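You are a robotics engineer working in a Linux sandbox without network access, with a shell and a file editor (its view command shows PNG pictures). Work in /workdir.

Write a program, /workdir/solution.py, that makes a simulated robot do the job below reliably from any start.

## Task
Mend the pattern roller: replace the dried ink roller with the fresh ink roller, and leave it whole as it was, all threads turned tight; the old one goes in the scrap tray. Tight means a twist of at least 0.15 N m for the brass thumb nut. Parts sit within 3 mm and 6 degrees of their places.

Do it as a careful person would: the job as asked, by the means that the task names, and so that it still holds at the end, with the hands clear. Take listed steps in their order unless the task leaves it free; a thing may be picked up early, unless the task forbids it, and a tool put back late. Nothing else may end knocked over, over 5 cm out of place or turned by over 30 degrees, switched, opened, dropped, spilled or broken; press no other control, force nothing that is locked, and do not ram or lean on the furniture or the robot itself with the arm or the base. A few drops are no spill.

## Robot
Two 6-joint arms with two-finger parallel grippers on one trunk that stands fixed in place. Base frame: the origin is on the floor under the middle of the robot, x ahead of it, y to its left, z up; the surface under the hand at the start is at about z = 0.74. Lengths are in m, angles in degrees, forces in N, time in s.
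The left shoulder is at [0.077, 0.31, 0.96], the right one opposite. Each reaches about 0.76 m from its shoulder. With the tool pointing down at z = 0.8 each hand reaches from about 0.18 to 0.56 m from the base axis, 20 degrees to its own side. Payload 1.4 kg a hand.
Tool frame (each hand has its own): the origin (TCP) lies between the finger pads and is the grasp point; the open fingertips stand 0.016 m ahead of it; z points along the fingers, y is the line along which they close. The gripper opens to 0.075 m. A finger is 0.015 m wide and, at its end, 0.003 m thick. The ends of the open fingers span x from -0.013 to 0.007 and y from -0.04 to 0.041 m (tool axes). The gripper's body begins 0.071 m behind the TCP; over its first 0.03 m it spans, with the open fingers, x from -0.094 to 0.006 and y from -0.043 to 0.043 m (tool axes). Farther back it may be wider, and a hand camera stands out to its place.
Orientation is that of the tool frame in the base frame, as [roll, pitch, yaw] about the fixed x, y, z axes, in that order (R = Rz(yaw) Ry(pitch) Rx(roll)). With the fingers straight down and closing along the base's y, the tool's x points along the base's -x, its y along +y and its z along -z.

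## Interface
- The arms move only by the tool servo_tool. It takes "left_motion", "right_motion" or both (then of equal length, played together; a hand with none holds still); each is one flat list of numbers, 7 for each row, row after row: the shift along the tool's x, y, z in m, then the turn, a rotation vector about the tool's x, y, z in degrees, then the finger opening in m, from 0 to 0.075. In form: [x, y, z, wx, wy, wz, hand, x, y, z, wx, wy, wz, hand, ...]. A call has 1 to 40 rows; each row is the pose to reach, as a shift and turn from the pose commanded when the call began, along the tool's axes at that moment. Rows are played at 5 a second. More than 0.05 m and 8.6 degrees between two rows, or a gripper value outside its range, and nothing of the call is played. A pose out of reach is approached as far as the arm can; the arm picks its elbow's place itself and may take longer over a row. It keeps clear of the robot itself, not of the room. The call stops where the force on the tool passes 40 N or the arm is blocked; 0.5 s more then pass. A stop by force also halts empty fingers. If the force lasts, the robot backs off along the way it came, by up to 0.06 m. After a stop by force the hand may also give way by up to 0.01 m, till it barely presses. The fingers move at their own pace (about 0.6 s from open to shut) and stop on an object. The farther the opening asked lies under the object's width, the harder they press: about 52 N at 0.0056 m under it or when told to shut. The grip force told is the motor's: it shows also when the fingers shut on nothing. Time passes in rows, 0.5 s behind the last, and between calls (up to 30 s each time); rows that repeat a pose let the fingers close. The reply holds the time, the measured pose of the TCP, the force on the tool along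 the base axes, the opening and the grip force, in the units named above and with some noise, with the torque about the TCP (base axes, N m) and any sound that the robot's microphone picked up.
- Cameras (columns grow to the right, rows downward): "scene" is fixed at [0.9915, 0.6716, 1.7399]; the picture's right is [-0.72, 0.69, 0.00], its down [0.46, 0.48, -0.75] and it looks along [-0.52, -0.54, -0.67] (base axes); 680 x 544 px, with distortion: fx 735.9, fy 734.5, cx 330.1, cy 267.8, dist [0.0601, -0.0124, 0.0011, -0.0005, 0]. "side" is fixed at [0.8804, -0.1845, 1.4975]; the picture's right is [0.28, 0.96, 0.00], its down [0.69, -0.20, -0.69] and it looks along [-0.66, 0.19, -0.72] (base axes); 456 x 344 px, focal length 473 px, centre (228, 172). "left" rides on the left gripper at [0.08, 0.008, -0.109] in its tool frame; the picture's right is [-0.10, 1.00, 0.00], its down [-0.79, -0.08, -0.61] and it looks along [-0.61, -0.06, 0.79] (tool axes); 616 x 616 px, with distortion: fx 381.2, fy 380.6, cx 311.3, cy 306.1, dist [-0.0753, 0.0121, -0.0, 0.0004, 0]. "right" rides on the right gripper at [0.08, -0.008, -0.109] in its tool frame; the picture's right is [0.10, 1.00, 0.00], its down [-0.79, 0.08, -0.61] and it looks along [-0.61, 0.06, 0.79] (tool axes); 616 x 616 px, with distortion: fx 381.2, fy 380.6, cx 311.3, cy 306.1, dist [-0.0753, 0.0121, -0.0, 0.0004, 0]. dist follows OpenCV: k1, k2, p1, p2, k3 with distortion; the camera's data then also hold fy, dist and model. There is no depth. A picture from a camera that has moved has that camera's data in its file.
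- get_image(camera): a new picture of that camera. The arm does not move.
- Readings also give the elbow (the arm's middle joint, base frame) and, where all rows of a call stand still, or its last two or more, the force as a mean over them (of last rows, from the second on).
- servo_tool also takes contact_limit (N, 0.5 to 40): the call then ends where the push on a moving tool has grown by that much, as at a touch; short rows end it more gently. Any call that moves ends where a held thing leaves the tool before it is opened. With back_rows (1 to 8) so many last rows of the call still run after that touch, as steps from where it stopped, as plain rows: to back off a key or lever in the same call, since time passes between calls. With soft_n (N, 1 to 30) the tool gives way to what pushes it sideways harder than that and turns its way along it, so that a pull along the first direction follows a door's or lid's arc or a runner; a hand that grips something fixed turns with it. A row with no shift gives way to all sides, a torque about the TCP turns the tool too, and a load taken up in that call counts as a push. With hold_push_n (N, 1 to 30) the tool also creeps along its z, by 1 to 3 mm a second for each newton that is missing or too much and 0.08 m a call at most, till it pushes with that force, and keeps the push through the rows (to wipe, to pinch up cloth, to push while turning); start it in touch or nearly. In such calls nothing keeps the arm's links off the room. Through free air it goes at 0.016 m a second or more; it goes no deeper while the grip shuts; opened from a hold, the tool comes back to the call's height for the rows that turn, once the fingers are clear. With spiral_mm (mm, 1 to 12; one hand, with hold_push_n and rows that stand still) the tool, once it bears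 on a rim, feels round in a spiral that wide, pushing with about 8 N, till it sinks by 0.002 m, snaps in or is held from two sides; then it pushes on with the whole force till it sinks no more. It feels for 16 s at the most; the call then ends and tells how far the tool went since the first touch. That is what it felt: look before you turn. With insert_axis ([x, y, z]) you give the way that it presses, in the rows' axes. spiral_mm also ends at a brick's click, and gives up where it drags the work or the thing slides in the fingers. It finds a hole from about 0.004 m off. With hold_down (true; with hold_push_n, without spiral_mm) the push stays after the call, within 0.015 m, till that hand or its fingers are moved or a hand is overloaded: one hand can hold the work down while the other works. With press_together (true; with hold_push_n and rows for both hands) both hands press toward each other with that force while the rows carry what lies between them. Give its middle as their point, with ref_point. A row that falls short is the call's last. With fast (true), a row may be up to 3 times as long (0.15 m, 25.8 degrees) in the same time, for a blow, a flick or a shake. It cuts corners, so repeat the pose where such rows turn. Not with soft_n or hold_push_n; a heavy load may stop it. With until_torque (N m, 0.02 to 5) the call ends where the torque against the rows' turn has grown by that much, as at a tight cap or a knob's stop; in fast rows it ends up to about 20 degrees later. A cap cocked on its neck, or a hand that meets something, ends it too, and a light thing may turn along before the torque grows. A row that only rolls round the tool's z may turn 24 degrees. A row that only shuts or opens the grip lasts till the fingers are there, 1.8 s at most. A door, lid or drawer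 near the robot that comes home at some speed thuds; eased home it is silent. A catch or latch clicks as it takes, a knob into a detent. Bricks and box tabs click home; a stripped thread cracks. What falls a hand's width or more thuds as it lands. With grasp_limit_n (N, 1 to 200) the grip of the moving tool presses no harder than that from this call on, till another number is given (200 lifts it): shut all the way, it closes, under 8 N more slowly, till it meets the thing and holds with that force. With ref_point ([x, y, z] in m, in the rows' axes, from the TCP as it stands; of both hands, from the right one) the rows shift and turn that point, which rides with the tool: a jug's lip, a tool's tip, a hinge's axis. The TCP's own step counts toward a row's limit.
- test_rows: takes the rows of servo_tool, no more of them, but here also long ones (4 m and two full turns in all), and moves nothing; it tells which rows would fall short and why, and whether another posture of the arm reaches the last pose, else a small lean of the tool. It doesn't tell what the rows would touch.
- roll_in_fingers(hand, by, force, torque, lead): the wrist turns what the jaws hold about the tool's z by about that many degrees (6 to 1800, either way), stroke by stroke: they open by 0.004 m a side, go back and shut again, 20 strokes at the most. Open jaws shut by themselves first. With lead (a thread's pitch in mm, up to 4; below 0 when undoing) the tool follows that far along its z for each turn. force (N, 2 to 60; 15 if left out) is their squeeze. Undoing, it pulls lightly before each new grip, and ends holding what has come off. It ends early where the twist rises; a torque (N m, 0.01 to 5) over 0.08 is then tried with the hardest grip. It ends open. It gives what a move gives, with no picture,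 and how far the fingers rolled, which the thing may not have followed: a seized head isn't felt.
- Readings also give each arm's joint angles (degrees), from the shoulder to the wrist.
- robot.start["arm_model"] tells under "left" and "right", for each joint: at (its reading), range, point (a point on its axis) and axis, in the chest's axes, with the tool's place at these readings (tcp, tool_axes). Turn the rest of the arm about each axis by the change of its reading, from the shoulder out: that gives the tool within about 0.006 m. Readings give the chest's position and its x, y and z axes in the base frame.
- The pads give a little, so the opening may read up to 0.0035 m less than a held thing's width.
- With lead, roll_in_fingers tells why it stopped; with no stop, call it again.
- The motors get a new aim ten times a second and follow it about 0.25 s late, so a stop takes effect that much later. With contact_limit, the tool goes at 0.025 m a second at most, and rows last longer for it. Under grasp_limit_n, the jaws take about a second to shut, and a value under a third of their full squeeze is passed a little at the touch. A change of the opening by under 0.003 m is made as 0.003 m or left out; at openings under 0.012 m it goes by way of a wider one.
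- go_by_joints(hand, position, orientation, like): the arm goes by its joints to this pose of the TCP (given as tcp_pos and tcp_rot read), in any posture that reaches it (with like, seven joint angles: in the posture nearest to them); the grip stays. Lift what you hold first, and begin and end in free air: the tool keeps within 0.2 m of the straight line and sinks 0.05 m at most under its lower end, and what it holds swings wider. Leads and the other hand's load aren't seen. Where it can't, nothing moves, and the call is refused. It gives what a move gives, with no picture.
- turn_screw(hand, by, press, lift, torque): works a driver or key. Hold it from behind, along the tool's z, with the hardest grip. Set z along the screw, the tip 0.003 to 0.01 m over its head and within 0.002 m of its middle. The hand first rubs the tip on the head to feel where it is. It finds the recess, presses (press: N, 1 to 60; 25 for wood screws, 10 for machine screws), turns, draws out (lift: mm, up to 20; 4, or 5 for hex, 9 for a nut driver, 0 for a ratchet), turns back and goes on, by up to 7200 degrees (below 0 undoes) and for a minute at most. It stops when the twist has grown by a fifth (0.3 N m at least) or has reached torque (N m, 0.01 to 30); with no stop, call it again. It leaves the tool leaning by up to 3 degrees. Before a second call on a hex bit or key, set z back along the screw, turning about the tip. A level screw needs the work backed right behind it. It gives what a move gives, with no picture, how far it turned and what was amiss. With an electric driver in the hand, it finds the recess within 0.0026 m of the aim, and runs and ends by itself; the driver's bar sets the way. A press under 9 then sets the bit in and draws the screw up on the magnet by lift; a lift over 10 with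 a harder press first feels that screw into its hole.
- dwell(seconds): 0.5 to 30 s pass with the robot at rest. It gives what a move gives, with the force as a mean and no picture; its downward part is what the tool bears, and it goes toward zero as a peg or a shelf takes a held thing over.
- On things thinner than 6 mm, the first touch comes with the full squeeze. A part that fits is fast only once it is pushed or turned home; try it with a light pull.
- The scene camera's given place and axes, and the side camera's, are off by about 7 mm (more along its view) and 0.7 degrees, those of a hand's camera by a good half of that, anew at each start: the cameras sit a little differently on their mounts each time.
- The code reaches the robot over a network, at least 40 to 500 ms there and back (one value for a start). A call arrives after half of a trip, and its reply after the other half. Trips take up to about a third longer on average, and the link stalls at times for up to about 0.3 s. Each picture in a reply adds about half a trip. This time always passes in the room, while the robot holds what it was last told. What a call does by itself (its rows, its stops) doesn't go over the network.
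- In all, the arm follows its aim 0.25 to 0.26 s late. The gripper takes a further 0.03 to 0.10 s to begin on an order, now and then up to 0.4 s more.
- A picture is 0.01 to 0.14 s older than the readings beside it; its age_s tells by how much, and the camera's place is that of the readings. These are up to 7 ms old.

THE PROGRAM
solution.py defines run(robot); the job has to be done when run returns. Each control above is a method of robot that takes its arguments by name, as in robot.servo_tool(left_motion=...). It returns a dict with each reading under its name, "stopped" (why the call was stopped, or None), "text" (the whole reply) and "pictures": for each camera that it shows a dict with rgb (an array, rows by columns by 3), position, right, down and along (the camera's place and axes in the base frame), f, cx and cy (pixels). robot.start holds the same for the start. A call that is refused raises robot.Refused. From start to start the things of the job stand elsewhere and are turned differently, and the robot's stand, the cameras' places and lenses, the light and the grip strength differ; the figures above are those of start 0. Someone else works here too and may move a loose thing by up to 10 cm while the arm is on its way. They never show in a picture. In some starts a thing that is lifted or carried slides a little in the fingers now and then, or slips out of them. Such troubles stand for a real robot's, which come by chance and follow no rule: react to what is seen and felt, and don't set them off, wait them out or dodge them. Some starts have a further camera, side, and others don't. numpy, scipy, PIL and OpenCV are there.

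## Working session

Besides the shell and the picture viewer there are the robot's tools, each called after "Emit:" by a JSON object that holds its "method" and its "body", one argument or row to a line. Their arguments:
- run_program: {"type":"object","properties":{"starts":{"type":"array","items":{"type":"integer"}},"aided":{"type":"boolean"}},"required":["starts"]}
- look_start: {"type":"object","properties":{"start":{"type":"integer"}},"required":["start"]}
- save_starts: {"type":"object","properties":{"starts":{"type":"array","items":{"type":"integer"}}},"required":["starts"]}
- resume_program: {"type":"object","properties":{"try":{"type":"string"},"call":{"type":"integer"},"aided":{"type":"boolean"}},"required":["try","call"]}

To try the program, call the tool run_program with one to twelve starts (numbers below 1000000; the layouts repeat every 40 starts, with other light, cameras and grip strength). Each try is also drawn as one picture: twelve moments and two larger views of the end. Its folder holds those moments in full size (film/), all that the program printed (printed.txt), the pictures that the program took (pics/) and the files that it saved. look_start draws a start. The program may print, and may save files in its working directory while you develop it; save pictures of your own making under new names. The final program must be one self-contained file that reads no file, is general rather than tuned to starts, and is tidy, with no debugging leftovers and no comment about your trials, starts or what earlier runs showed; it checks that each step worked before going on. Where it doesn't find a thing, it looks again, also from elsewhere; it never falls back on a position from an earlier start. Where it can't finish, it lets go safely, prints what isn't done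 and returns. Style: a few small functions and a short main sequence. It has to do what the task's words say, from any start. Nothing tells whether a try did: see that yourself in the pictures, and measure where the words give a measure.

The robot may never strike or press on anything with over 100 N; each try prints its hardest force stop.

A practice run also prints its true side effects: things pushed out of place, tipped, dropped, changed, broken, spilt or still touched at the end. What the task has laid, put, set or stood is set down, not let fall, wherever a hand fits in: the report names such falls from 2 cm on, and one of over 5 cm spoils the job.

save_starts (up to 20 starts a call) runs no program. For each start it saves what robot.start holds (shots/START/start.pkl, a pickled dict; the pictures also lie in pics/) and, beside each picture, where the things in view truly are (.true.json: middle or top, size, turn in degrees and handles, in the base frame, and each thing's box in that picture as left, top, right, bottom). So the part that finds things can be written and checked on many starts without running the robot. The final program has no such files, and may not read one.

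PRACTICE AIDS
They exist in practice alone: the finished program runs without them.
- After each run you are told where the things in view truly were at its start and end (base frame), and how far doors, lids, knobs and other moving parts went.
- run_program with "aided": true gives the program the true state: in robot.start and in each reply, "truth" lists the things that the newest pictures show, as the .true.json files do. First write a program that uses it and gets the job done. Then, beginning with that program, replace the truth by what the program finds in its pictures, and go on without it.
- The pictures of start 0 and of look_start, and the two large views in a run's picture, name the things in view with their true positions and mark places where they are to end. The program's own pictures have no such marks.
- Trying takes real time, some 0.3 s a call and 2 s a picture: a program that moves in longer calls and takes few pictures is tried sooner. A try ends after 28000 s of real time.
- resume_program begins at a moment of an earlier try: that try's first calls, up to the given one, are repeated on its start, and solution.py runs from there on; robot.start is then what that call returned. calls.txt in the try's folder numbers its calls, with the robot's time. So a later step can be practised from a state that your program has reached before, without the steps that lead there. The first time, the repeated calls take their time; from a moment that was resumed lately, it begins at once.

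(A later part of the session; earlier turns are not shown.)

View /workdir/v/m.png

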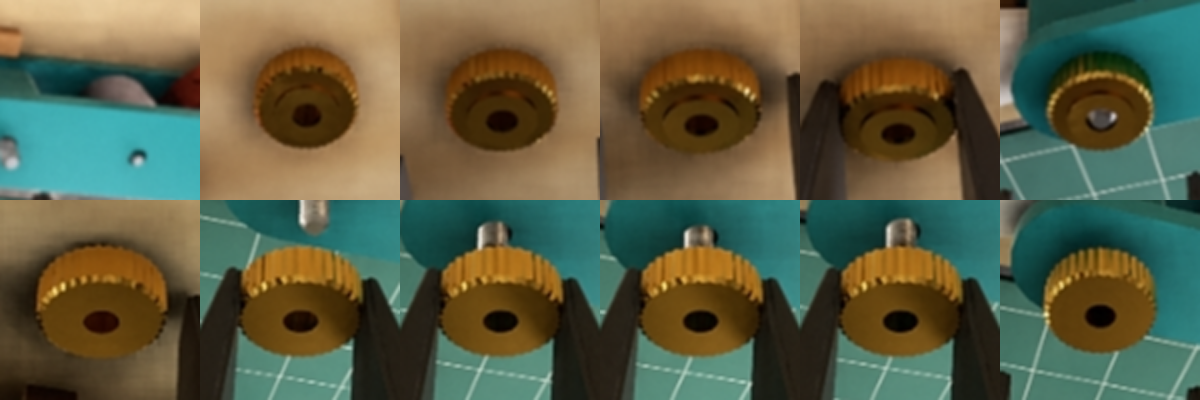

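```bash
cd /workdir/dev; wc -l p_*.py; cat p_job.py
```

```text
  182 p_bench.py
   82 p_geom.py
  215 p_hand.py
    7 p_head.py
  527 p_job.py
  106 p_model.py
  137 p_plan.py
  211 p_track.py
 1467 total
# ---------------------------------------------------------------- moving about and looking

HEADROOM = 22 * MM  # Enough also for a load that slides down in the fingers on the way.
LOOKOUTS = np.array([[-6, 0, 0], [-6, -16, 0], [-6, 16, 0], [-18, -10, 0], [-18, 10, 0], [6, -10, 0], [6, 10, 0],
                     [-8, -32, 0], [-8, 28, 0]]) / 100


def travel(bench, hand, goal):
    """Takes the hand, and what it holds, to a pose, by way of its home if need be; the other hand makes room."""
    for other in bench.hands:
        if other is not hand and norm(gap(other.home, other.place)[:3]) > 0.04:
            cross(bench, other, other.home)
    return cross(bench, hand, goal) or cross(bench, hand, hand.home) and cross(bench, hand, goal)


def cross(bench, hand, goal):
    """Goes to a pose by the lowest way that clears all things on the bench; False if the hand didn't get there."""
    relief, points = Relief(bench.places()), gripper(hand.opening, hand.grip)
    if hand.load:
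        points = np.vstack([points, apply(hand.hold, SHAPES[hand.load][0].cloud)])
    heights = [apply(end, PINCH)[2] for end in (hand.place, goal)]
    start, end = raised(hand.place, -heights[0]), raised(goal, -heights[1])
    shares, speed = np.linspace(0, 1, 40), 0.1 if hand.load else 0.2
    level = HEADROOM - min(relief.over(apply(between(start, end, share), points), 10) for share in shares)
    if heights[0] < level:
        hand.go(raised(start, level), speed=speed, rest=0)
    if heights[1] >= level:
        return hand.go(goal, speed=speed, rest=4)
    return hand.go(raised(end, level), speed=speed, rest=2) and hand.go(goal, speed=0.06, rest=4)


def meet(bench, hand):
    """Shows a hand the board and returns where its camera sees it."""
    for point in np.vstack([[-0.05, 0, 0], LOOKOUTS]):
        place = choose_view(bench, point, [hand])[1]
        if place is not None:
            travel(bench, hand, place)
            board = find_board(hand.view(), 0) if hand.calibrate() else None
            if board is not None:
                return board
    raise Trouble(f"the {hand.side} hand's camera can't make out the pattern roller")


def begin(bench):
    """Finds the board, and how far each hand truly is from where its motors read."""
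    found = (find_board(Picture(bench.robot.start["pictures"][name]), bench.work[2, 3]) for name in bench.cameras)
    board = next((place for place in found if place is not None), None)
    if board is None:
        board = bench.work @ meet(bench, bench.hands[1])
    bench.work = standing([*board[:2, 3], bench.work[2, 3]], bearing(board[:3, 0]))
    for hand in bench.hands:
        board = meet(bench, hand)
        hand.error, hand.checked = gap(inv(board) @ hand.place, hand.read), hand.read
        picture = bench.look(hand)
        for name in ("fresh", "tray"):
            if not bench.track(picture, name):
                bench.spot(picture, name)
    for name in ("fresh", "tray"):
        if name not in bench.loose:
            bench.spot(bench.overlook("scene"), name)
            seek(bench, name)


def check_frame(bench):
    """Looks at the frame from well above if the last look didn't make it out."""
    for point in LOOKOUTS:
        if bench.sure:
            return
        hand, place = choose_view(bench, point / 2, bench.hands)
        if hand:
            travel(bench, hand, place)
            bench.look(hand)
    raise Trouble("the roller frame does not lie in its cleats")


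def survey(bench):
    """Looks from afar at the things that were loose from the start, and from close by if one seems moved."""
    picture = bench.overlook("scene")
    for name in {"fresh", "tray"} & set(bench.loose):
        before = bench.loose[name]
        if bench.track(picture, name) or bench.spot(picture, name):
            if norm(gap(bench.loose[name], before)[:3]) < 20 * MM:
                bench.loose[name] = before
            else:
                seek(bench, name)


def clues(bench, name, last):
    """Where to look for a thing: where it was, where the fixed cameras show it, and all round."""
    yield last
    for camera in bench.cameras:
        if bench.spot(bench.overlook(camera), name):
            yield bench.loose.pop(name)[:3, 3]
    yield from LOOKOUTS


def seek(bench, name):
    """Forgets where a thing was and looks for it from above."""
    last = bench.places().get(name, pose(LOOKOUTS[0]))[:3, 3]
    bench.loose.pop(name, None)
    bench.mounted.pop(name, None)
    for point in clues(bench, name, last):
        hand, place = choose_view(bench, point * [1, 1, 0], [hand for hand in bench.hands if hand.load] or bench.hands)
        if hand:
            travel(bench, hand, place)
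            picture = bench.look(hand)
            if name in SEATS and on_frame(last) and bench.seated(picture, name) or bench.spot(picture, name):
                return
    raise Trouble(f"the {TITLES[name]} is nowhere to be seen")


def confirm(bench, hand, name):
    """Looks where a thing has come to rest."""
    picture = bench.look(hand)
    if not (on_frame(bench.places()[name][:3, 3]) and bench.seated(picture, name) or bench.track(picture, name)):
        seek(bench, name)


# ---------------------------------------------------------------- taking and putting

TITLES = {"nut": "thumb nut", "plate": "side plate", "old": "dried roller", "fresh": "fresh roller",
          "tray": "scrap tray"}
SQUEEZE = {"nut": 25, "plate": 30, "old": 20, "fresh": 20}
ENTRY = {"nut": 58 * MM, "plate": 56 * MM, "old": 56.5 * MM, "fresh": 56.5 * MM}
PLACES = {**SEATS, "nut": raised(SEATS["nut"], THREAD)}
SLANT = 0.3 * MM  # The hand's camera looks in from the side and sees the load nearer by this much.


def missing(bench, picture, name):
    """Whether a loose thing is not where it was, though that place is in plain view."""
    if name not in bench.loose or bench.track(picture, name):
        return False
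    return not bench.hidden(picture.place, bench.loose[name][None, :3, 3], bench.places(name, "board"))


def approach(bench, name, plan):
    """Brings the open fingers round a thing in steps, looking at each; False if it isn't as planned."""
    hand, relief, planned = plan.hand, Relief(bench.places(name)), bench.places()[name]
    hand.grip = width_of(name, 7 * MM)
    take = grasp(name, planned, plan.way, relief)[0]
    if not travel(bench, hand, raised(take, 40 * MM)):
        return False
    for height in (2 * HALF[name][2] + 8 * MM, 0, None):
        if missing(bench, bench.look(hand), name) and height is not None:
            seek(bench, name)
            return False
        last, (take, depth) = take, grasp(name, bench.places()[name], plan.way, relief)
        change, tipped = gap(take, last), abs(tilt_of(bench.places()[name]) - tilt_of(planned))
        if norm(change[:3]) > 15 * MM or norm(change[3:]) > 20 * DEG or tipped > 12 or min(depth, hand.spare(take)) < 0:
            note('   replan',mmdeg(change),tipped,depth*1000,hand.spare(take))  #D
            return False
        if height is not None and not hand.go(raised(take, height), speed=0.025, contact_limit=12):
            hand.rise(30 * MM)
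            return False
    hand.settle(take, 1.3 * MM, 4)
    return True


def comes_free(bench, hand):
    """Lifts the load a little; False, and it is lowered again, if the frame comes up with it."""
    frame, start, point, heights = bench.frame, hand.aim, inv(bench.frame) @ hand.place @ hand.hold, []
    for _ in range(6):
        bench.look(hand, LIFT)
        heights.append([(hand.place @ hand.hold)[2, 3], (bench.frame @ point)[2, 3]])
        rise, lift = np.subtract(heights[-1], heights[0])
        note('   lifted?',np.array([0,rise,lift])*1000,truth(bench,hand.load),truth(bench,'frame'))  #D
        if rise > 3.5 * MM:
            break
        hand.rise(4 * MM, speed=0.02, rest=2)
    bench.frame, free = frame, lift < max(rise / 2, 1.5 * MM)
    if not free:
        hand.steer(raised(start, -1 * MM), speed=0.01)
    return free


def pick(bench, name, plan):
    """Shuts the fingers on a thing and lifts it off its pins; False if that failed."""
    hand = plan.hand
    hand.set_grip(0, SQUEEZE[name])
    note('gripped',name,*ft(hand))  #D
    if not hand.holds(name):
        return False
    bench.track(bench.look(hand), name)
    place = bench.places()[name]
    hand.load, hand.hold = name, inv(hand.place) @ place
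    note('hold',name,mmdeg(gap(place,pose(apply(hand.place,PINCH))))[:3])  #D
    bench.mounted.pop(name, None)
    bench.loose.pop(name, None)
    if on_frame(place[:3, 3]):
        if not comes_free(bench, hand):
            return False
        hand.rise(ENTRY[name] + 6 * MM - (hand.place @ hand.hold)[2, 3], speed=0.025, rest=0)
    return True


def release(hand, name):
    """Opens the fingers and lifts them clear; what they held is taken to lie where it is."""
    if hand.load:
        hand.bench.loose[name], hand.load = upended(name, hand.place @ hand.hold), None
    hand.set_grip(width_of(name, 5 * MM))
    hand.rise(35 * MM, speed=0.05)


def carry(bench, plan, goal, height):
    """Brings the load over its goal and looks."""
    hand = plan.hand
    travel(bench, hand, raised(carrying(hand.load, hand.hold, plan.put, goal), height))
    return bench.look(hand)


def set_down(bench, name, plan):
    """Lowers the load onto its goal till it touches."""
    hand = plan.hand
    carry(bench, plan, plan.goal, 25 * MM)
    put = carrying(name, hand.hold, plan.put, plan.goal)
    hand.go(raised(put, 8 * MM), speed=0.03, rest=1, contact_limit=8)
    for push in (4, 6, 9):
        hand.go(raised(put, -6 * MM), speed=0.012, rest=2, contact_limit=push)
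        note('down',show(hand.place@hand.hold),(hand.place - put)[2, 3]*1000,truth(bench,name))  #D
        if (hand.place - put)[2, 3] < 3 * MM:
            break
    return True


def tray_floor(bench):
    return pose(bench.loose["tray"][:3, 3] + UP * 5 * MM)


def lay_in_tray(bench, name, plan):
    for _ in range(4):
        goal = tray_floor(bench)
        if not bench.track(carry(bench, plan, goal, 25 * MM), "tray"):
            seek(bench, "tray")
        elif norm(gap(tray_floor(bench), goal)[:3]) < 15 * MM:
            return set_down(bench, name, plan._replace(goal=tray_floor(bench)))
    return False


def true_seat(bench, picture, name):
    """A part's seat, moved to where the picture shows its post."""
    if name not in POSTS:
        return PLACES[name]
    post = Fit(picture, [([(POSTS[name], bench.frame)], bench.frame, spread(0.5, 0.5, 0, 0, 0, 0))], 0,
               placed(bench.places("frame")))
    note('post',post.match,post.seen,mmdeg(gap(post.motions[0]@bench.frame,bench.frame))[:2])  #D
    return inv(bench.frame) @ (post.motions[0] if post.match > 0.5 else HERE) @ bench.frame @ PLACES[name]


def lower(bench, hand, offsets):
    """Lowers the load while it makes headway, as the joints' friction may feel like a touch; True once it is home."""
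    for count in range(4):
        before = offsets()[:, 2].max()
        hand.rise(-before - 6 * MM, speed=0.012, contact_limit=9 if count else 6)
        bench.look(hand)
        height = offsets()[:, 2].max()
        note('lowered',offsets()[0]*1000,offsets()[1]*1000,*ft(hand),truth(bench,hand.load),truth(bench,'frame'))  #D
        if height < 1.2 * MM or count and before - height < 1 * MM:
            break
    return height < 2 * MM


def slide_on(bench, name, plan):
    """Lines the load up with its pins by the hand's camera and lowers it onto them; False if it won't go."""
    hand, lead = plan.hand, np.r_[SLANT * plan.put[:2, 0], ENTRY[name] + 3 * MM - PLACES[name][2, 3]]
    seat = true_seat(bench, carry(bench, plan, bench.frame @ PLACES[name], lead[2] + 11 * MM), name)
    holes = np.array([[0, y * (name == "plate"), -HALF[name][2]] for y in (STUD * MM, WHEEL * MM)])

    def miss():
        return gap(pose(lead) @ carrying(name, hand.hold, plan.put, bench.frame @ seat), hand.place)

    def offsets():
        return apply(hand.place @ hand.hold, holes) - apply(bench.frame @ seat, holes)

    aim = shifted(hand.aim, miss())
    for count in range(1, 21):
        if not bench.sure or norm(gap(aim, hand.aim)[:3]) > 40 * MM or norm(gap(aim, hand.aim)[3:]) > 20 * DEG:
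            break
        hand.swoop(aim)
        bench.look(hand)
        note('  align',mmdeg(miss()),norm((offsets() - lead)[:, :2], axis=1)*1000,truth(bench,hand.load))  #D
        aim = shifted(aim, miss() * max(1 / count, 0.4))
        if bench.sure and norm((offsets() - lead)[:, :2], axis=1).max() < (0.6 + 0.05 * count) * MM:
            if lower(bench, hand, offsets):
                return True
            shift = np.clip(lead[:2] - offsets()[:, :2].mean(0) / 2, -0.9 * MM, 0.9 * MM) - lead[:2]
            lead[:2] += shift
            aim = pose([*shift, 0]) @ aim
            hand.rise(lead[2] - offsets()[:, 2].min(), speed=0.02, rest=0)
    return False


def move(bench, name, plan, put):
    """Picks a thing, puts it and lets go; what won't go to its goal is put back."""
    origin = bench.places()[name]
    try:
        if pick(bench, name, plan):
            back = plan._replace(put=plan.hand.place, goal=origin)
            if not put(bench, name, plan):
                set_down(bench, name, back)
    except Slip:
        note('SLIP',name,truth(bench,name))  #D
        print(f"The {TITLES[name]} slipped out of the fingers.")
    release(plan.hand, name)
    confirm(bench, plan.hand, name)


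def deliver(bench, name, goals, put, done):
    """Takes a thing to one of its goals, by way of the board if need be, till it is seen to be there."""
    if name not in bench.places():
        seek(bench, name)
    tried = []
    for _ in range(15):
        if done():
            return
        if name == "nut" and name in bench.mounted and not unscrew(bench):
            continue
        check_frame(bench)
        survey(bench)
        upright = tilt_of(bench.places()[name]) < 6
        direct = choose(bench, name, goals(), tried) if upright or put is not slide_on else None
        plan = direct or choose(bench, name, resting_places(bench, name), tried)
        if plan is None:
            seek(bench, name)
            continue
        tried.append(plan)
        if approach(bench, name, plan):
            move(bench, name, plan, put if direct else set_down)
    if not done():
        raise Trouble(f"the {TITLES[name]} could not be brought to its place")


def set_aside(bench, name):
    deliver(bench, name, lambda: resting_places(bench, name), set_down,
            lambda: name in bench.loose and not on_frame(bench.loose[name][:3, 3]))


def scrap(bench, name):
    def in_tray():
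        if "tray" not in bench.loose:
            seek(bench, "tray")
        return (abs(apply(inv(bench.loose["tray"]), bench.places()[name][:3, 3])) < [30 * MM, 30 * MM, 14 * MM]).all()

    deliver(bench, name, lambda: [tray_floor(bench)], lay_in_tray, in_tray)


def mount(bench, name):
    deliver(bench, name, lambda: [bench.frame @ PLACES[name]], slide_on, lambda: name in bench.mounted)


# ---------------------------------------------------------------- the thumb nut

HARDEST = 200
TIGHT, AIMED = 0.15, 0.27


def nut_height(bench):
    """How far the nut stands above its seat, in mm and so in turns."""
    return (bench.places()["nut"] - SEATS["nut"])[2, 3] / MM


class Winder:
    """The hand that turns the nut, in strokes between two yaws; its error is measured along the stroke."""

    def __init__(self, bench):
        self.bench, self.errors = bench, {}
        self.hand, self.lean, (self.low, self.high) = choose_strokes(bench)

    def place(self, yaw, height=0.0):
        middle = self.bench.places()["nut"][:3, 3]
        place = tool(middle, yaw, self.lean)
        return raised(place, height + middle[2] - 2.8 * MM - apply(place, FINGER)[:, 2].min())

    def error(self, yaw):
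        yaws, errors = zip(*sorted(self.errors.items()))
        return np.array([np.interp(yaw, yaws, values) for values in np.transpose(errors)])

    def look(self, yaw):
        self.bench.look(self.hand)
        self.errors[yaw] = self.hand.error

    def swing(self, end, height=0.0, rest=0, **options):
        """Turns the hand about the nut."""
        hand, start = self.hand, yaw_of(shifted(self.hand.aim, self.hand.error))
        yaws = np.linspace(start, end, 2 + int(abs(end - start) // (20 if options.get("fast") else 7.5)))
        free = hand.play([shifted(self.place(yaw, height), -self.error(yaw)) for yaw in [*yaws[1:], *[end] * rest]],
                         **options)
        hand.error = self.error(yaw_of(hand.place))
        return free

    def reach(self, *yaws):
        """Comes down over the nut with open fingers, and turns through these yaws, looking at each."""
        self.hand.grip = width_of("nut", 9 * MM)
        if not travel(self.bench, self.hand, self.place(yaws[0], 30 * MM)):
            raise Trouble("the hand can't get over the thumb nut")
        self.look(yaws[0])
        self.hand.go(self.place(yaws[0], 10 * MM), speed=0.04)
        for yaw in yaws:
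            self.swing(yaw, 10 * MM, rest=2)
            self.look(yaw)

    def grip(self, yaw, squeeze):
        self.hand.go(self.place(yaw), speed=0.025, rest=2)
        self.hand.settle(self.place(yaw), 1.8 * MM, 2)
        self.hand.set_grip(0, squeeze)
        return self.hand.holds("nut")

    def swing_back(self, yaw):
        self.swing(yaw, 1.5 * MM, rest=3, fast=True)
        self.look(yaw)

    def leave(self):
        """Lifts the open fingers and looks; True if the nut is on its stud."""
        self.hand.rise(25 * MM, speed=0.05)
        confirm(self.bench, self.hand, "nut")
        return "nut" in self.bench.mounted

    def wind(self, turns):
        """Turns the nut in strokes, up or, till it bears, down; True if it is then still on its stud."""
        bench, hand = self.bench, self.hand
        strokes = int(np.ceil(abs(turns) * 360 / (self.high - self.low)))
        start = self.low if turns > 0 else self.high
        end = start + turns * 360 / strokes
        self.reach(*np.linspace(end, start, 4))
        note('errors',*[mmdeg(e).round(1) for y,e in sorted(self.errors.items())])  #D
        for count in range(strokes):
            if count:
                self.swing_back(start)
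            held = self.grip(start, HARDEST if turns > 0 else 25)
            before = ft(hand)  #D
            free = held and self.swing(end, **({} if turns > 0 else {"until_torque": TIGHT}))
            height = nut_height(bench) + (yaw_of(hand.place) - start) / 360
            note('stroke',yaw_of(hand.place),*before,'->',*ft(hand),height,truth(bench,'nut'))  #D
            bench.mounted["nut"] = raised(SEATS["nut"], np.clip(height * MM, 0, THREAD))
            done = not hand.holds("nut") or turns < 0 and not free and height < 1.5
            hand.set_grip(width_of("nut", 9 * MM))
            if done:
                break
        return self.leave()

    def twists(self, span, height=0.0):
        """Turns clockwise in small steps and gives the torque after each."""
        for yaw in np.arange(self.high - 3, max(self.low, self.high - span), -3):
            self.swing(yaw, height, rest=2)
            note('  twist',float(yaw),yaw_of(self.hand.place),*ft(self.hand))  #D
            yield self.hand.torque

    def tighten(self):
        """Turns the seated nut on with the hardest grip; returns the twist it bore, less the joints' friction."""
        self.reach(self.high)
        friction, best = max(np.mean(list(self.twists(21, 4 * MM))[1:]), 0), 0
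        for _ in range(3):
            self.swing_back(self.high)
            readings = [0, 0]
            for torque in self.twists(120) if self.grip(self.high, HARDEST) else ():
                readings.append(torque - friction)
                best = max(best, np.mean(readings[-3:]))
                if best > AIMED:
                    break
            self.hand.set_grip(width_of("nut", 9 * MM))
            if best > AIMED:
                break
        note('tight',friction,best,nut_height(self.bench))  #D
        return best * self.leave()


def unscrew(bench):
    """Winds the nut off its thread; True if it is then seen to ride high on the stud."""
    return Winder(bench).wind(THREAD / MM + 0.6 - nut_height(bench)) and nut_height(bench) > 3.5


def fasten(bench):
    """Puts the nut on, winds it down and tightens it; it is put on anew if it doesn't take its thread."""
    for _ in range(5):
        mount(bench, "nut")
        winder = Winder(bench)
        if not winder.wind(-nut_height(bench) - 1.5):
            continue
        if nut_height(bench) > 4:
            set_aside(bench, "nut")
            continue
        twist_borne = winder.tighten()
        print(f"The thumb nut bears a twist of {twist_borne:.2f} N m.")
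        if twist_borne > 1.4 * TIGHT:
            return
    raise Trouble("the thumb nut is not tight")


# ---------------------------------------------------------------- the job

def inspect(bench):
    """A last look at the side plate and into the tray."""
    hand, place = choose_view(bench, np.array([0, -30 * MM, 0]), bench.hands)
    travel(bench, hand, place)
    if not bench.seated(bench.look(hand), "plate"):
        raise Trouble("the side plate does not sit in its place")
    seek(bench, "tray")
    if not bench.track(bench.look(min(bench.hands, key=lambda hand: norm(hand.place[:2, 3]))), "old"):
        seek(bench, "old")
    scrap(bench, "old")


def withdraw(bench):
    """Sets down whatever is still held and takes the hands away."""
    for hand in bench.hands:
        with suppress(Slip):
            if hand.load:
                hand.rise(TABLE - (hand.place @ hand.hold)[2, 3], speed=0.02, contact_limit=5)
        if hand.opening < 35 * MM:
            release(hand, hand.load or "plate")
        cross(bench, hand, hand.home)


def run(robot):
    bench = Bench(robot)
    try:
        begin(bench)
        set_aside(bench, "nut")
        set_aside(bench, "plate")
        scrap(bench, "old")
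        mount(bench, "fresh")
        mount(bench, "plate")
        fasten(bench)
        inspect(bench)
        print("The pattern roller is mended and the dried roller lies in the scrap tray.")
    except Trouble as trouble:
        print(f"The job is not done: {trouble}.")
    withdraw(bench)
```

```bash
cd /workdir/dev; cat p_plan.py; cat p_model.py
```

```text
# ---------------------------------------------------------------- choosing how to take and to put

LEANS = (15, 22, 29, 36)
YAWS = range(-150, 151, 20)
BARS = np.array([-90, -30, 10.7]) * MM
Way = namedtuple("Way", "yaw lean depth along last_lean askew")
Plan = namedtuple("Plan", "hand way put goal")


def gripper_round(name):
    return gripper(width_of(name), width_of(name, 6 * MM))


def grasp(name, place, way, relief):
    """The tool's pose round a thing, its tips `depth` under the middle or as low as there is room."""
    if name == "plate":
        take = place @ tool(np.array([0, way.along, 0]), way.yaw, way.lean)
    else:
        square = (bearing(place[:3, 2]) - way.yaw + 90) % 180 - 90
        take = tool(place[:3, 3], way.yaw + square * (tilt_of(place) > 6), way.lean)
    points = apply(take, gripper_round(name))
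    depth = place[2, 3] - points[:, 2].min()
    lift = max(depth - way.depth, 1.2 * MM - relief.over(points, 1))
    return raised(take, lift), depth - lift


def ways_to_take(name, place):
    """Each way with the lean that then sets the thing upright, and the tilt that is left."""
    if name == "plate":
        return [Way(yaw, lean, depth * MM, along * MM, lean, 0)
                for yaw in (-90, 90) for lean in LEANS for depth in (5.5, 1.8) for along in (-2, -24, 22)]
    if tilt_of(place) < 6:
        return [Way(yaw, lean, (3.6 if name == "nut" else 5) * MM, 0, lean, 0) for yaw in YAWS for lean in LEANS]
    ways, axis = [], bearing(place[:3, 2])
    for yaw, tilt in ((axis, tilt_of(place)), (axis % 360 - 180, -tilt_of(place))):
        for lean in (-28, -15, 0, *LEANS):
            upright = (lean + tilt + 90) % 180 - 90
            last = np.clip(upright, -28, 36)
            last, askew = (last, abs(upright - last)) if abs(upright - last) < 34 else (lean, 90)
            ways.append(Way(yaw, lean, 7 * MM, 0, last, askew))
    return ways


def ease(hand, name, place, relief):
    """How much reach and room a hand has to spare at this pose; below 0 where it lacks one."""
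    room = relief.room(apply(place, gripper_round(name)))
    spare = hand.spare(raised(place, 15 * MM)) - 2.5 if room else -1
    return -1 if spare < 0 else min(spare, 10) + room


def carrying(name, hold, put, goal):
    """The tool's pose, turned about as `put`, that brings a held thing to its goal."""
    if name == "plate":
        return goal @ inv(hold)
    axis = upended(name, put @ hold)[:3, 2]
    axes = turn(np.cross(axis, UP) * (axis[2] > 0.98)) @ put[:3, :3]
    place = pose(goal[:3, 3] - axes @ hold[:3, 3], axes)
    return raised(place, goal[2, 3] - HALF[name][2] - apply(place @ hold, SHAPES[name][0].points)[:, 2].min())


def choose(bench, name, goals, tried):
    """The best plan for moving a thing to the first goal within reach, or None; plans like those tried count less."""
    place, relief, takes = bench.places()[name], Relief(bench.places(name)), []
    for way in ways_to_take(name, place):
        take, depth = grasp(name, place, way, relief)
        for hand in bench.hands if depth > 1.5 * MM else ():
            merit = ease(hand, name, take, relief)
            if merit >= 0 and not bench.hidden(raised(take, 40 * MM) @ hand.mount, place[None, :3, 3]):
                merit -= 4 * sum(old.hand is hand and old.way.lean == way.lean and abs(old.way.yaw - way.yaw) < 30
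                                 for old in tried)
                merit += (2 * depth - abs(way.along) / 2) / MM - (abs(way.lean - 15) + way.askew) / 4
                takes.append((merit, hand, way, take))
    for goal in goals:
        plans, known = [], {}
        for merit, hand, way, take in sorted(takes, key=first, reverse=True)[:60]:
            for yaw in YAWS if name in ROUND else (way.yaw,):
                put = carrying(name, inv(take) @ place, tool(UP, yaw, way.last_lean), goal)
                key = hand, yaw, way[1:], round(take[2, 3] / MM)
                if key not in known:
                    known[key] = ease(hand, name, put, relief)
                if known[key] >= 0:
                    score = merit + known[key] - 0.02 * abs(yaw_of(put) - yaw_of(take)) - 0.005 * abs(yaw)
                    plans.append((score, Plan(hand, way, put, goal)))
        if plans:
            p=max(plans, key=first); note('plan',name,p[1].hand.side,np.array(p[1].way)*[1,1,1000,1000,1,1],'put',yaw_of(p[1].put),tilt_of(p[1].put),show(goal),(round(float(p[0])),))  #D
            return max(plans, key=first)[1]
    return None


def resting_places(bench, name):
    """Free places on the board for a thing, the handiest first; the plate goes on its two bars."""
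    taken = bench.places(name)
    grid = [np.array([x, y, HALF[name][2] / MM]) * MM for x in range(-140, -39, 10) for y in range(-230, 141, 10)]
    if name == "plate":
        spots = [BARS + np.array([x, y, 0]) * MM for x in (0, 8, -8) for y in (0, -10, 10)]
        spots += sorted(grid, key=lambda spot: norm(spot - BARS))
    else:
        towards = taken["tray"][:3, 3] / 2 if name == "old" else SEATS[name][:3, 3]
        spots = sorted(grid, key=lambda spot: norm(spot - towards))
        if "plate" in bench.mounted:
            taken["plate"] = pose(BARS)
    relief, margin = Relief(taken), 6 if name == "plate" else 20
    return [pose(spot) for spot in spots if relief.over(SHAPES[name][0].cloud + spot, margin) > -0.5 * MM][:16]


def choose_strokes(bench):
    """The hand, lean and range of yaws that turn the nut farthest at a stroke."""
    point, relief, options = bench.places()["nut"][:3, 3] + UP * 8 * MM, Relief(bench.places("nut")), []
    for hand in bench.hands:
        for lean in LEANS:
            yaws = [yaw for yaw in range(-120, 121, 10) if hand.spare(tool(point, yaw, lean)) > 5
                    and relief.room(apply(tool(point, yaw, lean), BODY_CLOUD)) > 5]
            span = min(10 * len(yaws) - 10, 180)
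            if span > 30:
                options.append((span - 2 * lean + len(yaws), (hand, lean, np.mean(yaws) + np.array([-span, span]) / 2)))
    if not options:
        raise Trouble("neither hand reaches the thumb nut")
    o=max(options, key=first)[1]; note('strokes',o[0].side,*o[1:])  #D
    return max(options, key=first)[1]


def choose_view(bench, point, hands):
    """A hand and its pose from which its camera looks down on this point from well above."""
    for lean, distance in ((0, 0.27), (15, 0.25), (30, 0.25), (-15, 0.3)):
        views = []
        for hand in hands:
            for yaw in range(-90, 91, 30):
                place = tool(point, yaw, lean)
                place[:3, 3] += point - apply(place @ hand.mount, np.array([0, -0.4, 0.92]) * distance)
                hidden = bench.hidden(place @ hand.mount, point + box(-25, 25, -25, 25, -9, 0))
                views.append((min(hand.spare(place), 12) - abs(yaw) / 30 - 10 * hidden, hand, place))
        merit, hand, place = max(views, key=first)
        if merit > 4:
            return hand, place
    return None, None


# ---------------------------------------------------------------- the things, in the work frame
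# Its origin lies on the board's top under the ink roller's axle, y runs from handle to wheel.
# Shapes are given in mm.

TEAL, PURPLE, RED = np.array([[-1, 0.5, 0.5], [0, -1.2, 1.2], [1, -0.5, -0.5]])
WOOD, BROWN, BRASS = np.array([[1.7, 1.7, -3.4], [1.2, -0.2, -2], [0, 1.2, -1.2]])
WHITE, DARK, SHADE = np.array([[-0.6, 1, 0], [-0.4, -0.4, -0.4], [0, -1, -1]])
MAUVE, FACE = np.array([[-1, -1, 1.3], TEAL, -TEAL]), np.array([TEAL, -SHADE])


def prism(outline, low, high):
    return np.vstack([np.c_[outline, np.full(len(outline), z)] for z in (low, high)]) * MM


def box(x0, x1, y0, y1, low, high):
    return prism([(x0, y0), (x1, y0), (x1, y1), (x0, y1)], low, high)


def arc(radius, x=0, y=0, start=0, end=352.5):
    angles = np.arange(start, end + 1, 7.5) * DEG
    return np.c_[x + radius * np.cos(angles), y + radius * np.sin(angles)]


def lathe(*rings, y=0):
    """A round shape from pairs of radius and height."""
    return np.vstack([prism(arc(radius, 0, y), height - 0.01, height) for radius, height in rings])


def roller(paint):
    body = lathe(*((radius, side * z) for side in (-1, 1) for radius, z in ((14.5, 11.1), (13.3, 12.3), (7, 12.7))))
    return [Solid(body, paint), *(Solid(lathe((radius, z)), colour) for z in (-12.75, 12.75)
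                                  for radius, colour in ((7.1, -1.5 * DARK), (4.35, DARK)))]


BENCH_TOP, TABLE = 0.74, -9 * MM
STUD, WHEEL = -44.7, 43.9
CHEEK = np.vstack([arc(8, 8, 51.7, 0, 90), arc(8, -8, 51.7, 90, 180), arc(16, 0, -48.7, 180, 360)])
SQUARE = np.vstack([arc(12, 30.7 * x, 30.7 * y, start, start + 90)
                    for x, y, start in ((1, 1, 0), (-1, 1, 90), (-1, -1, 180), (1, -1, 270))])
POSTS = {"nut": Solid(lathe((3.1, 36), (3.1, 51), (2, 52.8), y=STUD), -TEAL),
         "fresh": Solid(lathe((4.05, 6), (4.05, 35)), -TEAL)}
SHAPES = {
    "board": [Solid(box(-160, 39.7, -271.2, 168.8, -9, 0), WOOD, 0.3)],
    "stops": [Solid(prism(arc(3.5, -80.3, 119.2), 0, 11), BROWN, 2),
              *(Solid(box(-115.3, -65.5, y, y + 6.7, 0, 7.7), BROWN) for y in (-74.9, 5.4)),
              *(Solid(box(x, x + 7.7, y, y + 17.6, 0, 7.4), BROWN) for x in (-24.4, 16.7) for y in (-55.3, 33.1))],
    "frame": [Solid(lathe((25.2, 33.5), y=WHEEL), WHITE), Solid(lathe((28.5, 8), (28.5, 33), y=WHEEL)),
              Solid(prism(CHEEK, 0, 6), TEAL, 0.5), Solid(prism(CHEEK, 5.9, 6), FACE, 0.5),
              Solid(box(-13, 13, -58.8, -32.5, 6, 36)), Solid(box(-13, 13, -156, -58, 8, 34)),
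              Solid(box(-10, 10, 59, 68, 0, 7.4)), *POSTS.values(),
              *(Solid(lathe((2.5, 34), (2.5, 41.5), (1.5, 43.5), y=y)) for y in (0, WHEEL))],
    "plate": [Solid(prism(CHEEK, -3, 3), TEAL), Solid(prism(CHEEK, 2.9, 3), FACE),
              *(Solid(lathe((radius, 3), y=y), SHADE, 2) for radius, y in ((3.45, STUD), (3, 0), (3, WHEEL)))],
    "nut": [Solid(lathe((7, -5), (11.1, -3.4), (11.9, -2.6), (11.9, 4.2), (11.1, 5)), BRASS),
            *(Solid(lathe((3.23, z)), DARK) for z in (-5.02, 5.02))],
    "trunk": [Solid(box(-150, 153, -440, 440, -170, -110))],
    "old": roller(MAUVE),
    "fresh": roller(PURPLE),
    "tray": [Solid(np.vstack([prism(SQUARE * 0.95, -12, -11), prism(SQUARE, 8.5, 9.5)]), RED, hollow=True),
             Solid(prism(SQUARE * 0.9, -12, -8)),
             *(Solid(box(*sides, 4, 9.5)) for near in (-42, 38)
               for sides in ((near, near + 4, -35, 35), (-35, 35, near, near + 4)))],
}
# Middle and range of log(r / g), log(b / g) and brightness.
COLOURS = {"plate": ([-1.2, 0, -0.3], [0.55, 0.4, 3]), "nut": ([0.3, -1.1, -0.4], [0.35, 0.42, 3]),
           "old": ([0.1, 0.1, -0.7, 0.05, 0.08, -0.25], [0.18, 0.18, 0.5]), "fresh": ([0.5, 0.9, -1], [0.5, 0.55, 3]),
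           "tray": ([1.5, -0.1, -1], [0.55, 0.4, 3])}
HALF = {name: abs(shapes[0].points).max(0) for name, shapes in SHAPES.items()}
SEATS = {"plate": pose(UP * 39 * MM), "nut": pose(np.array([0, STUD, 47.3]) * MM),
         "old": pose(UP * 21 * MM), "fresh": pose(UP * 21 * MM)}
FIXED = {"board": HERE, "stops": HERE}
ROUND = ("nut", "old", "fresh")
THREAD = 6 * MM


def placed(places):
    return [(solid, place) for name, place in places.items() for solid in SHAPES[name]]


class Relief:
    """The height of all that stands on the bench, on a millimetre grid."""

    def __init__(self, places):
        levels = np.full((1200, 1200), TABLE, np.float32)
        corners = [apply(place, solid.points) for solid, place in placed(places) if not solid.hollow]
        for points in sorted(corners, key=lambda points: points[:, 2].max()):
            cv2.fillConvexPoly(levels, cv2.convexHull(self.cells(points)), points[:, 2].max())
        self.levels = {0: levels}

    @staticmethod
    def cells(points):
        return (points[..., :2] / MM + 600).round().clip(0, 1199).astype(np.int32)

    def over(self, points, margin=0):
        """How high the points stand over what lies within `margin` mm of them."""
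        if margin not in self.levels:
            patch = cv2.getStructuringElement(cv2.MORPH_ELLIPSE, (2 * margin + 1, 2 * margin + 1))
            self.levels[margin] = cv2.dilate(self.levels[0], patch)
        u, v = self.cells(points).T
        return (points[:, 2] - self.levels[margin][v, u]).min()

    def room(self, points):
        """The free space beside the points, in mm."""
        return next((margin for margin in (8, 5, 3, 1) if self.over(points, margin) > 0), 0)
```

```bash
cd /workdir/dev; cat p_bench.py; cat x_drop.py; cat mk.sh
```

```text
# ---------------------------------------------------------------- finding things

PLAY, LIFT = spread(0.6, 0.8, 0, 0, 0, 0.4), spread(0.3, 0.3, 3, 1.5, 1, 0.3)


def board_guesses(picture, level):
    """Where the work frame may lie, going by patches of the side plate's and the nut's colour."""
    for middle, axis, size in picture.blobs(COLOURS["plate"], level + 33 * MM):
        for yaw in (axis - 90, axis + 90) if 18 * MM < size < 55 * MM else ():
            yield standing(middle, yaw) @ pose(np.array([0, 5, -33]) * MM)
    for middle, _, size in picture.blobs(COLOURS["nut"], level + SEATS["nut"][2, 3]):
        if 3 * MM < size < 10 * MM:
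            yield pose(middle - SEATS["nut"][:3, 3])


def find_board(picture, level):
    """The work frame in the picture's own frame, or None."""
    solids, best = placed({**FIXED, "frame": HERE, "plate": SEATS["plate"], "nut": SEATS["nut"]}), (0.5, None)
    for guess in board_guesses(picture, level):
        reach = int(picture.focus[0] * 0.025 / norm(guess[:3, 3] - picture.place[:3, 3]))
        fit = Fit(picture, [([(solid, guess @ place) for solid, place in solids], guess,
                             spread(10, 10, 5, 2, 2, 5))], reach)
        if fit.seen > 150:
            best = max(best, (fit.match, fit.motions[0] @ guess), key=first)
    note('board',best[0])  #D
    return best[1]


def upended(name, place):
    """The same pose of a thing that is alike both ways up, with its z not pointing down."""
    if place[2, 2] < 0:
        place = place @ standing((0, 0, 0), 0, 180)
    return standing(place[:3, 3], bearing(place[:3, 2]), tilt_of(place)) if name in ROUND else place


def off_board(point):
    corners = SHAPES["board"][0].points
    return norm((point - point.clip(corners.min(0), corners.max(0)))[:2])


def on_frame(point):
    return abs(point[0]) < 32 * MM and -160 * MM < point[1] < 80 * MM


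class Bench:
    """What is known of the work: `mounted` parts are placed on the frame, `loose` ones on the bench."""

    def __init__(self, robot):
        self.robot, self.frame, self.loose, self.sure = robot, HERE, {}, False
        self.mounted = {name: SEATS[name] for name in ("old", "plate", "nut")}
        self.cameras = [name for name in ("scene", "side") if name in robot.start["pictures"]]
        self.work = pose([0.42, 0, BENCH_TOP - TABLE])  # The middle of the hands' reach, till the board is found.
        self.hands = [Hand(self, side) for side in ("left", "right")]

    def places(self, *without):
        places = {**FIXED, "frame": self.frame, "trunk": inv(self.work) @ pose(self.robot.start["chest position"]),
                  **self.loose, **{name: self.frame @ seat for name, seat in self.mounted.items()}}
        return {name: place for name, place in places.items() if name not in without}

    def hidden(self, eye, points, names=("trunk",)):
        """Whether the things named hide any of these points from a camera at this pose."""
        solids = placed({name: self.places()[name] for name in names})
        return any(solid.hides(place, eye[:3, 3], points).any() for solid, place in solids if not solid.hollow)

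    def register(self, picture, pivot, doubt, play):
        """Places the picture by the board and the frame; the frame has some play in its cleats."""
        frame, others = self.places(*FIXED, "trunk", *self.loose, *ROUND), self.places(*FIXED, "frame", "plate")
        for scale in (doubt, 2 * doubt + 1):
            fit = Fit(picture, [(placed(FIXED), pivot, scale * spread(1.5, 1.5, 1.5, 0.5, 0.5, 0.5)),
                                (placed(frame), self.frame, play)], int(8 * scale), placed(others))
            note('   fit',scale,fit.match,fit.seen)  #D
            if fit.match > 0.55 and fit.seen > 40 and norm(turn_of(fit.motions[0])) < 7 * DEG:
                picture.place, self.frame = inv(fit.motions[0]) @ picture.place, fit.motions[1] @ self.frame
                return True
        return False

    def look(self, hand, play=PLAY):
        """A picture of the hand's camera; it tells where the load is and, if `sure`, the hand and the frame."""
        picture = hand.view()
        if hand.load:
            self.check_load(hand, picture)
        step = gap(hand.read, hand.checked)
        self.sure = self.register(picture, hand.place, min(1 + norm(step[:3]) * 15 + norm(step[3:]), 3), play)
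        if self.sure:
            hand.error, hand.checked = gap(picture.place @ inv(hand.mount), hand.read), hand.read
        note('look' if self.sure else 'BLIND',hand.side,mmdeg(hand.error),'pinch',apply(hand.place,PINCH)*1000,'frame',mmdeg(gap(self.frame,HERE))[[0,1,5]]); keep(self,hand,picture)  #D
        return picture

    def check_load(self, hand, picture):
        """Follows a thing that slides in the fingers, and masks it out of the picture."""
        solids, pivot = placed({hand.load: hand.place @ hand.hold}), hand.place @ pose(PINCH)
        fits = [Fit(picture, [(solids, pivot, spread(0.5 * scale, 0.4, 0.5 * scale, 0.5, 1.5 * scale, 0.5))], 4 * scale)
                for scale in (1, 6)]
        fit = fits[int(fits[1].match > fits[0].match + 0.05)]
        if fit.match > 0.55:
            hand.hold = inv(hand.place) @ fit.motions[0] @ hand.place @ hand.hold
        note('   load',hand.load,fits[0].match,fits[1].match,fit.seen,mmdeg(gap(inv(pivot)@fit.motions[0]@pivot,HERE)),'tilt',tilt_of(hand.place@hand.hold))  #D
        picture.mask(apply(hand.place @ hand.hold, SHAPES[hand.load][0].points))

    def fit(self, picture, name, guess, doubt, reach=0.0, shown=0.25):
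        """How well a thing's outline fits up to `reach` from this guess, and its pose there."""
        reach = int(min(picture.focus[0] * reach / norm(guess[:3, 3] - picture.place[:3, 3]), 40))
        fit = Fit(picture, [(placed({name: guess}), pose(guess[:3, 3]), doubt)], reach,
                  placed(self.places(name, "board")))
        if fit.seen <= 12 or fit.outline.shown < shown:
            return 0, guess
        inside = fit.outline.across(picture.log, np.array([-3.0]))[:, 0]
        mistaken = name in ("old", "fresh") and (np.percentile(inside @ PURPLE, 70) > 0.25) != (name == "fresh")
        if name in ("old", "fresh") and fit.match>.6: INK.append((name,np.percentile(inside @ PURPLE, 70)))  #D
        return fit.match * (not mistaken), fit.motions[0] @ guess

    def measure(self, picture, name, guess, reach, shown):
        """Fits a loose thing and sets it on its support, level or on its side where it is nearly so."""
        match, place = self.fit(picture, name, guess, spread(6, 6, 4, 8, 8, 10), reach, shown)
        if match < 0.45 or name == "tray" and tilt_of(place) > 15:
            return 0, place
        place, relief = upended(name, place), Relief(FIXED if name == "tray" else self.places(name))
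        middle, rests = place[:3, 3], [(place, 2)]
        if tilt_of(place) < 20:
            rests.insert(0, (standing(middle, bearing(place[:3, 0])), 0))
        if tilt_of(place) > 75 and name in ROUND:
            rests.insert(0, (standing(middle, bearing(place[:3, 2]), 90), 0))
        for rest, sway in rests:
            drop = relief.over(middle + (apply(rest, SHAPES[name][0].cloud) - middle) * [0.7, 0.7, 1])
            if abs(drop) < 13 * MM:
                rest = pose(picture.on_level(picture.pixels(middle), middle[2] - drop)[0], rest[:3, :3])
                firm, rest = self.fit(picture, name, rest, spread(2, 2, 0, sway, sway, 3))
                if firm > match - (0.25 if sway else 0.12):
                    return max(firm, 0.95 * match), upended(name, rest)
        buried = relief.over(middle[None]) < -5 * MM - HALF[name][2]
        return 0 if buried or drop > 25 * MM else 0.9 * match, place

    def track(self, picture, name):
        """Whether a loose thing is still about where it was; its pose is brought up to date."""
        if name not in self.loose:
            return False
        last = self.loose[name]
        guesses = [last] + [standing(last[:3, 3], bearing(last[:3, 0]))] * int(tilt_of(last) > 20)
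        match, place = max((self.measure(picture, name, guess, 8 * MM, 0.25) for guess in guesses), key=first)
        note('   track',name,match,show(place),truth(self,name))  #D
        if match > 0.6:
            self.loose[name] = place
        return match > 0.6

    def spot(self, picture, name):
        """Whether a loose thing shows anywhere in the picture; its pose is brought up to date."""
        best, size = (0.6, None), HALF[name].max()
        blobs = [*picture.blobs(COLOURS[name], HALF[name][2]),
                 *(blob for blob in picture.blobs(COLOURS[name], 45 * MM) if on_frame(blob[0]))]
        for middle, axis, width in blobs:
            if off_board(middle) > (0.15 if name == "tray" else 0.3) or not 0.3 * size < width < 1.3 * size:
                continue
            turns = {"plate": [(axis - 90, 0), (axis + 90, 0)], "tray": [(yaw, 0) for yaw in (0, 22, 45, 67)]}
            for yaw, tilt in turns.get(name, [(0, 0)] + [(yaw, 90) for yaw in range(0, 180, 30)]):
                found = self.measure(picture, name, standing(middle, yaw, tilt), 15 * MM, 0.6)
                best = max(best, found, key=first)
        if best[1] is not None:
            self.loose[name] = best[1]
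            note('   spot',name,best[0],show(best[1]),truth(self,name))  #D
        return best[1] is not None

    def seated(self, picture, name):
        """Whether a part is on its pins, the nut anywhere on its thread; it then counts as mounted."""
        half = THREAD / 2 * (name == "nut")
        seat = self.frame @ raised(SEATS[name], half)
        match, place = self.fit(picture, name, seat, spread(0.3, 0.3, 2 + half / MM, 0.5, 0.5, 0.3), 3 * MM + half)
        off = gap(place, seat)
        note('   seated',name,match,mmdeg(off),'z',place[2,3]*1000,truth(self,name),truth(self,'frame'))  #D
        if match < 0.55 or norm(off[:2]) > 1.8 * MM or abs(off[2]) > 2 * MM + half or tilt_of(place) > 2.5:
            return False
        self.loose.pop(name, None)
        self.mounted[name] = raised(SEATS[name], half + np.clip(off[2], -half, half))
        return True

    def overlook(self, camera):
        """A picture of a fixed camera, placed in the work frame."""
        picture = Picture(self.robot.get_image(camera=camera)["pictures"][camera])
        picture.place = inv(self.work) @ picture.place
        self.register(picture, HERE, 3, 0 * PLAY)
        return picture




# ---- development only: lets go of each load once, somewhere on its way
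_play,_cross,_move=Hand.play,cross,move
_X=dict(rng=None,wait=None,done=set(),inside=False)
def _mv(bench,name,plan,put):
    if _X['rng'] is None: _X['rng']=np.random.default_rng(int(abs(sum(bench.robot.start['left_tcp_pos']))*1e4))
    key=(name,put.__name__); _X['wait']=None
    if key not in _X['done']: _X['done'].add(key); _X['wait']=int(_X['rng'].integers(1,22))
    return _move(bench,name,plan,put)
def _cr(*a):
    _X['inside']=True
    try: return _cross(*a)
    finally: _X['inside']=False
def _pl(self,aims,**o):
    if self.load and _X['inside'] and _X['wait'] is not None:
        k=_X['wait']
        if k>=len(aims): _X['wait']-=len(aims)
        else:
            _X['wait']=None; seq=[(a,0) for a in aims[:k]]+[(a,width_of(self.load,3*MM)) for a in (aims+aims[-1:]*3)[k:k+3]]; seq+=[(seq[-1][0],0)]*4; rows=[]
            for a,g in seq:
                st=inv(self.aim)@a; rows+=[*st[:3,3],*turn_of(st)/DEG,g]
            note('SOUND drop',self.load,show(shifted(aims[k],self.error)@self.hold)[:3])
            self.reply=self.robot.servo_tool(**{self.side+'_motion':[float(v) for v in rows]}); self.sent=self.bench.work@self.read
            raise Slip
    return _play(self,aims,**o)
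Hand.play,cross,move=_pl,_cr,_mv
cd /workdir/dev; cat p_geom.py p_track.py p_model.py p_hand.py p_bench.py p_plan.py p_job.py $1 devlib.py rec.py > ../solution.py; cd ..; python3 -c "import solution"
```

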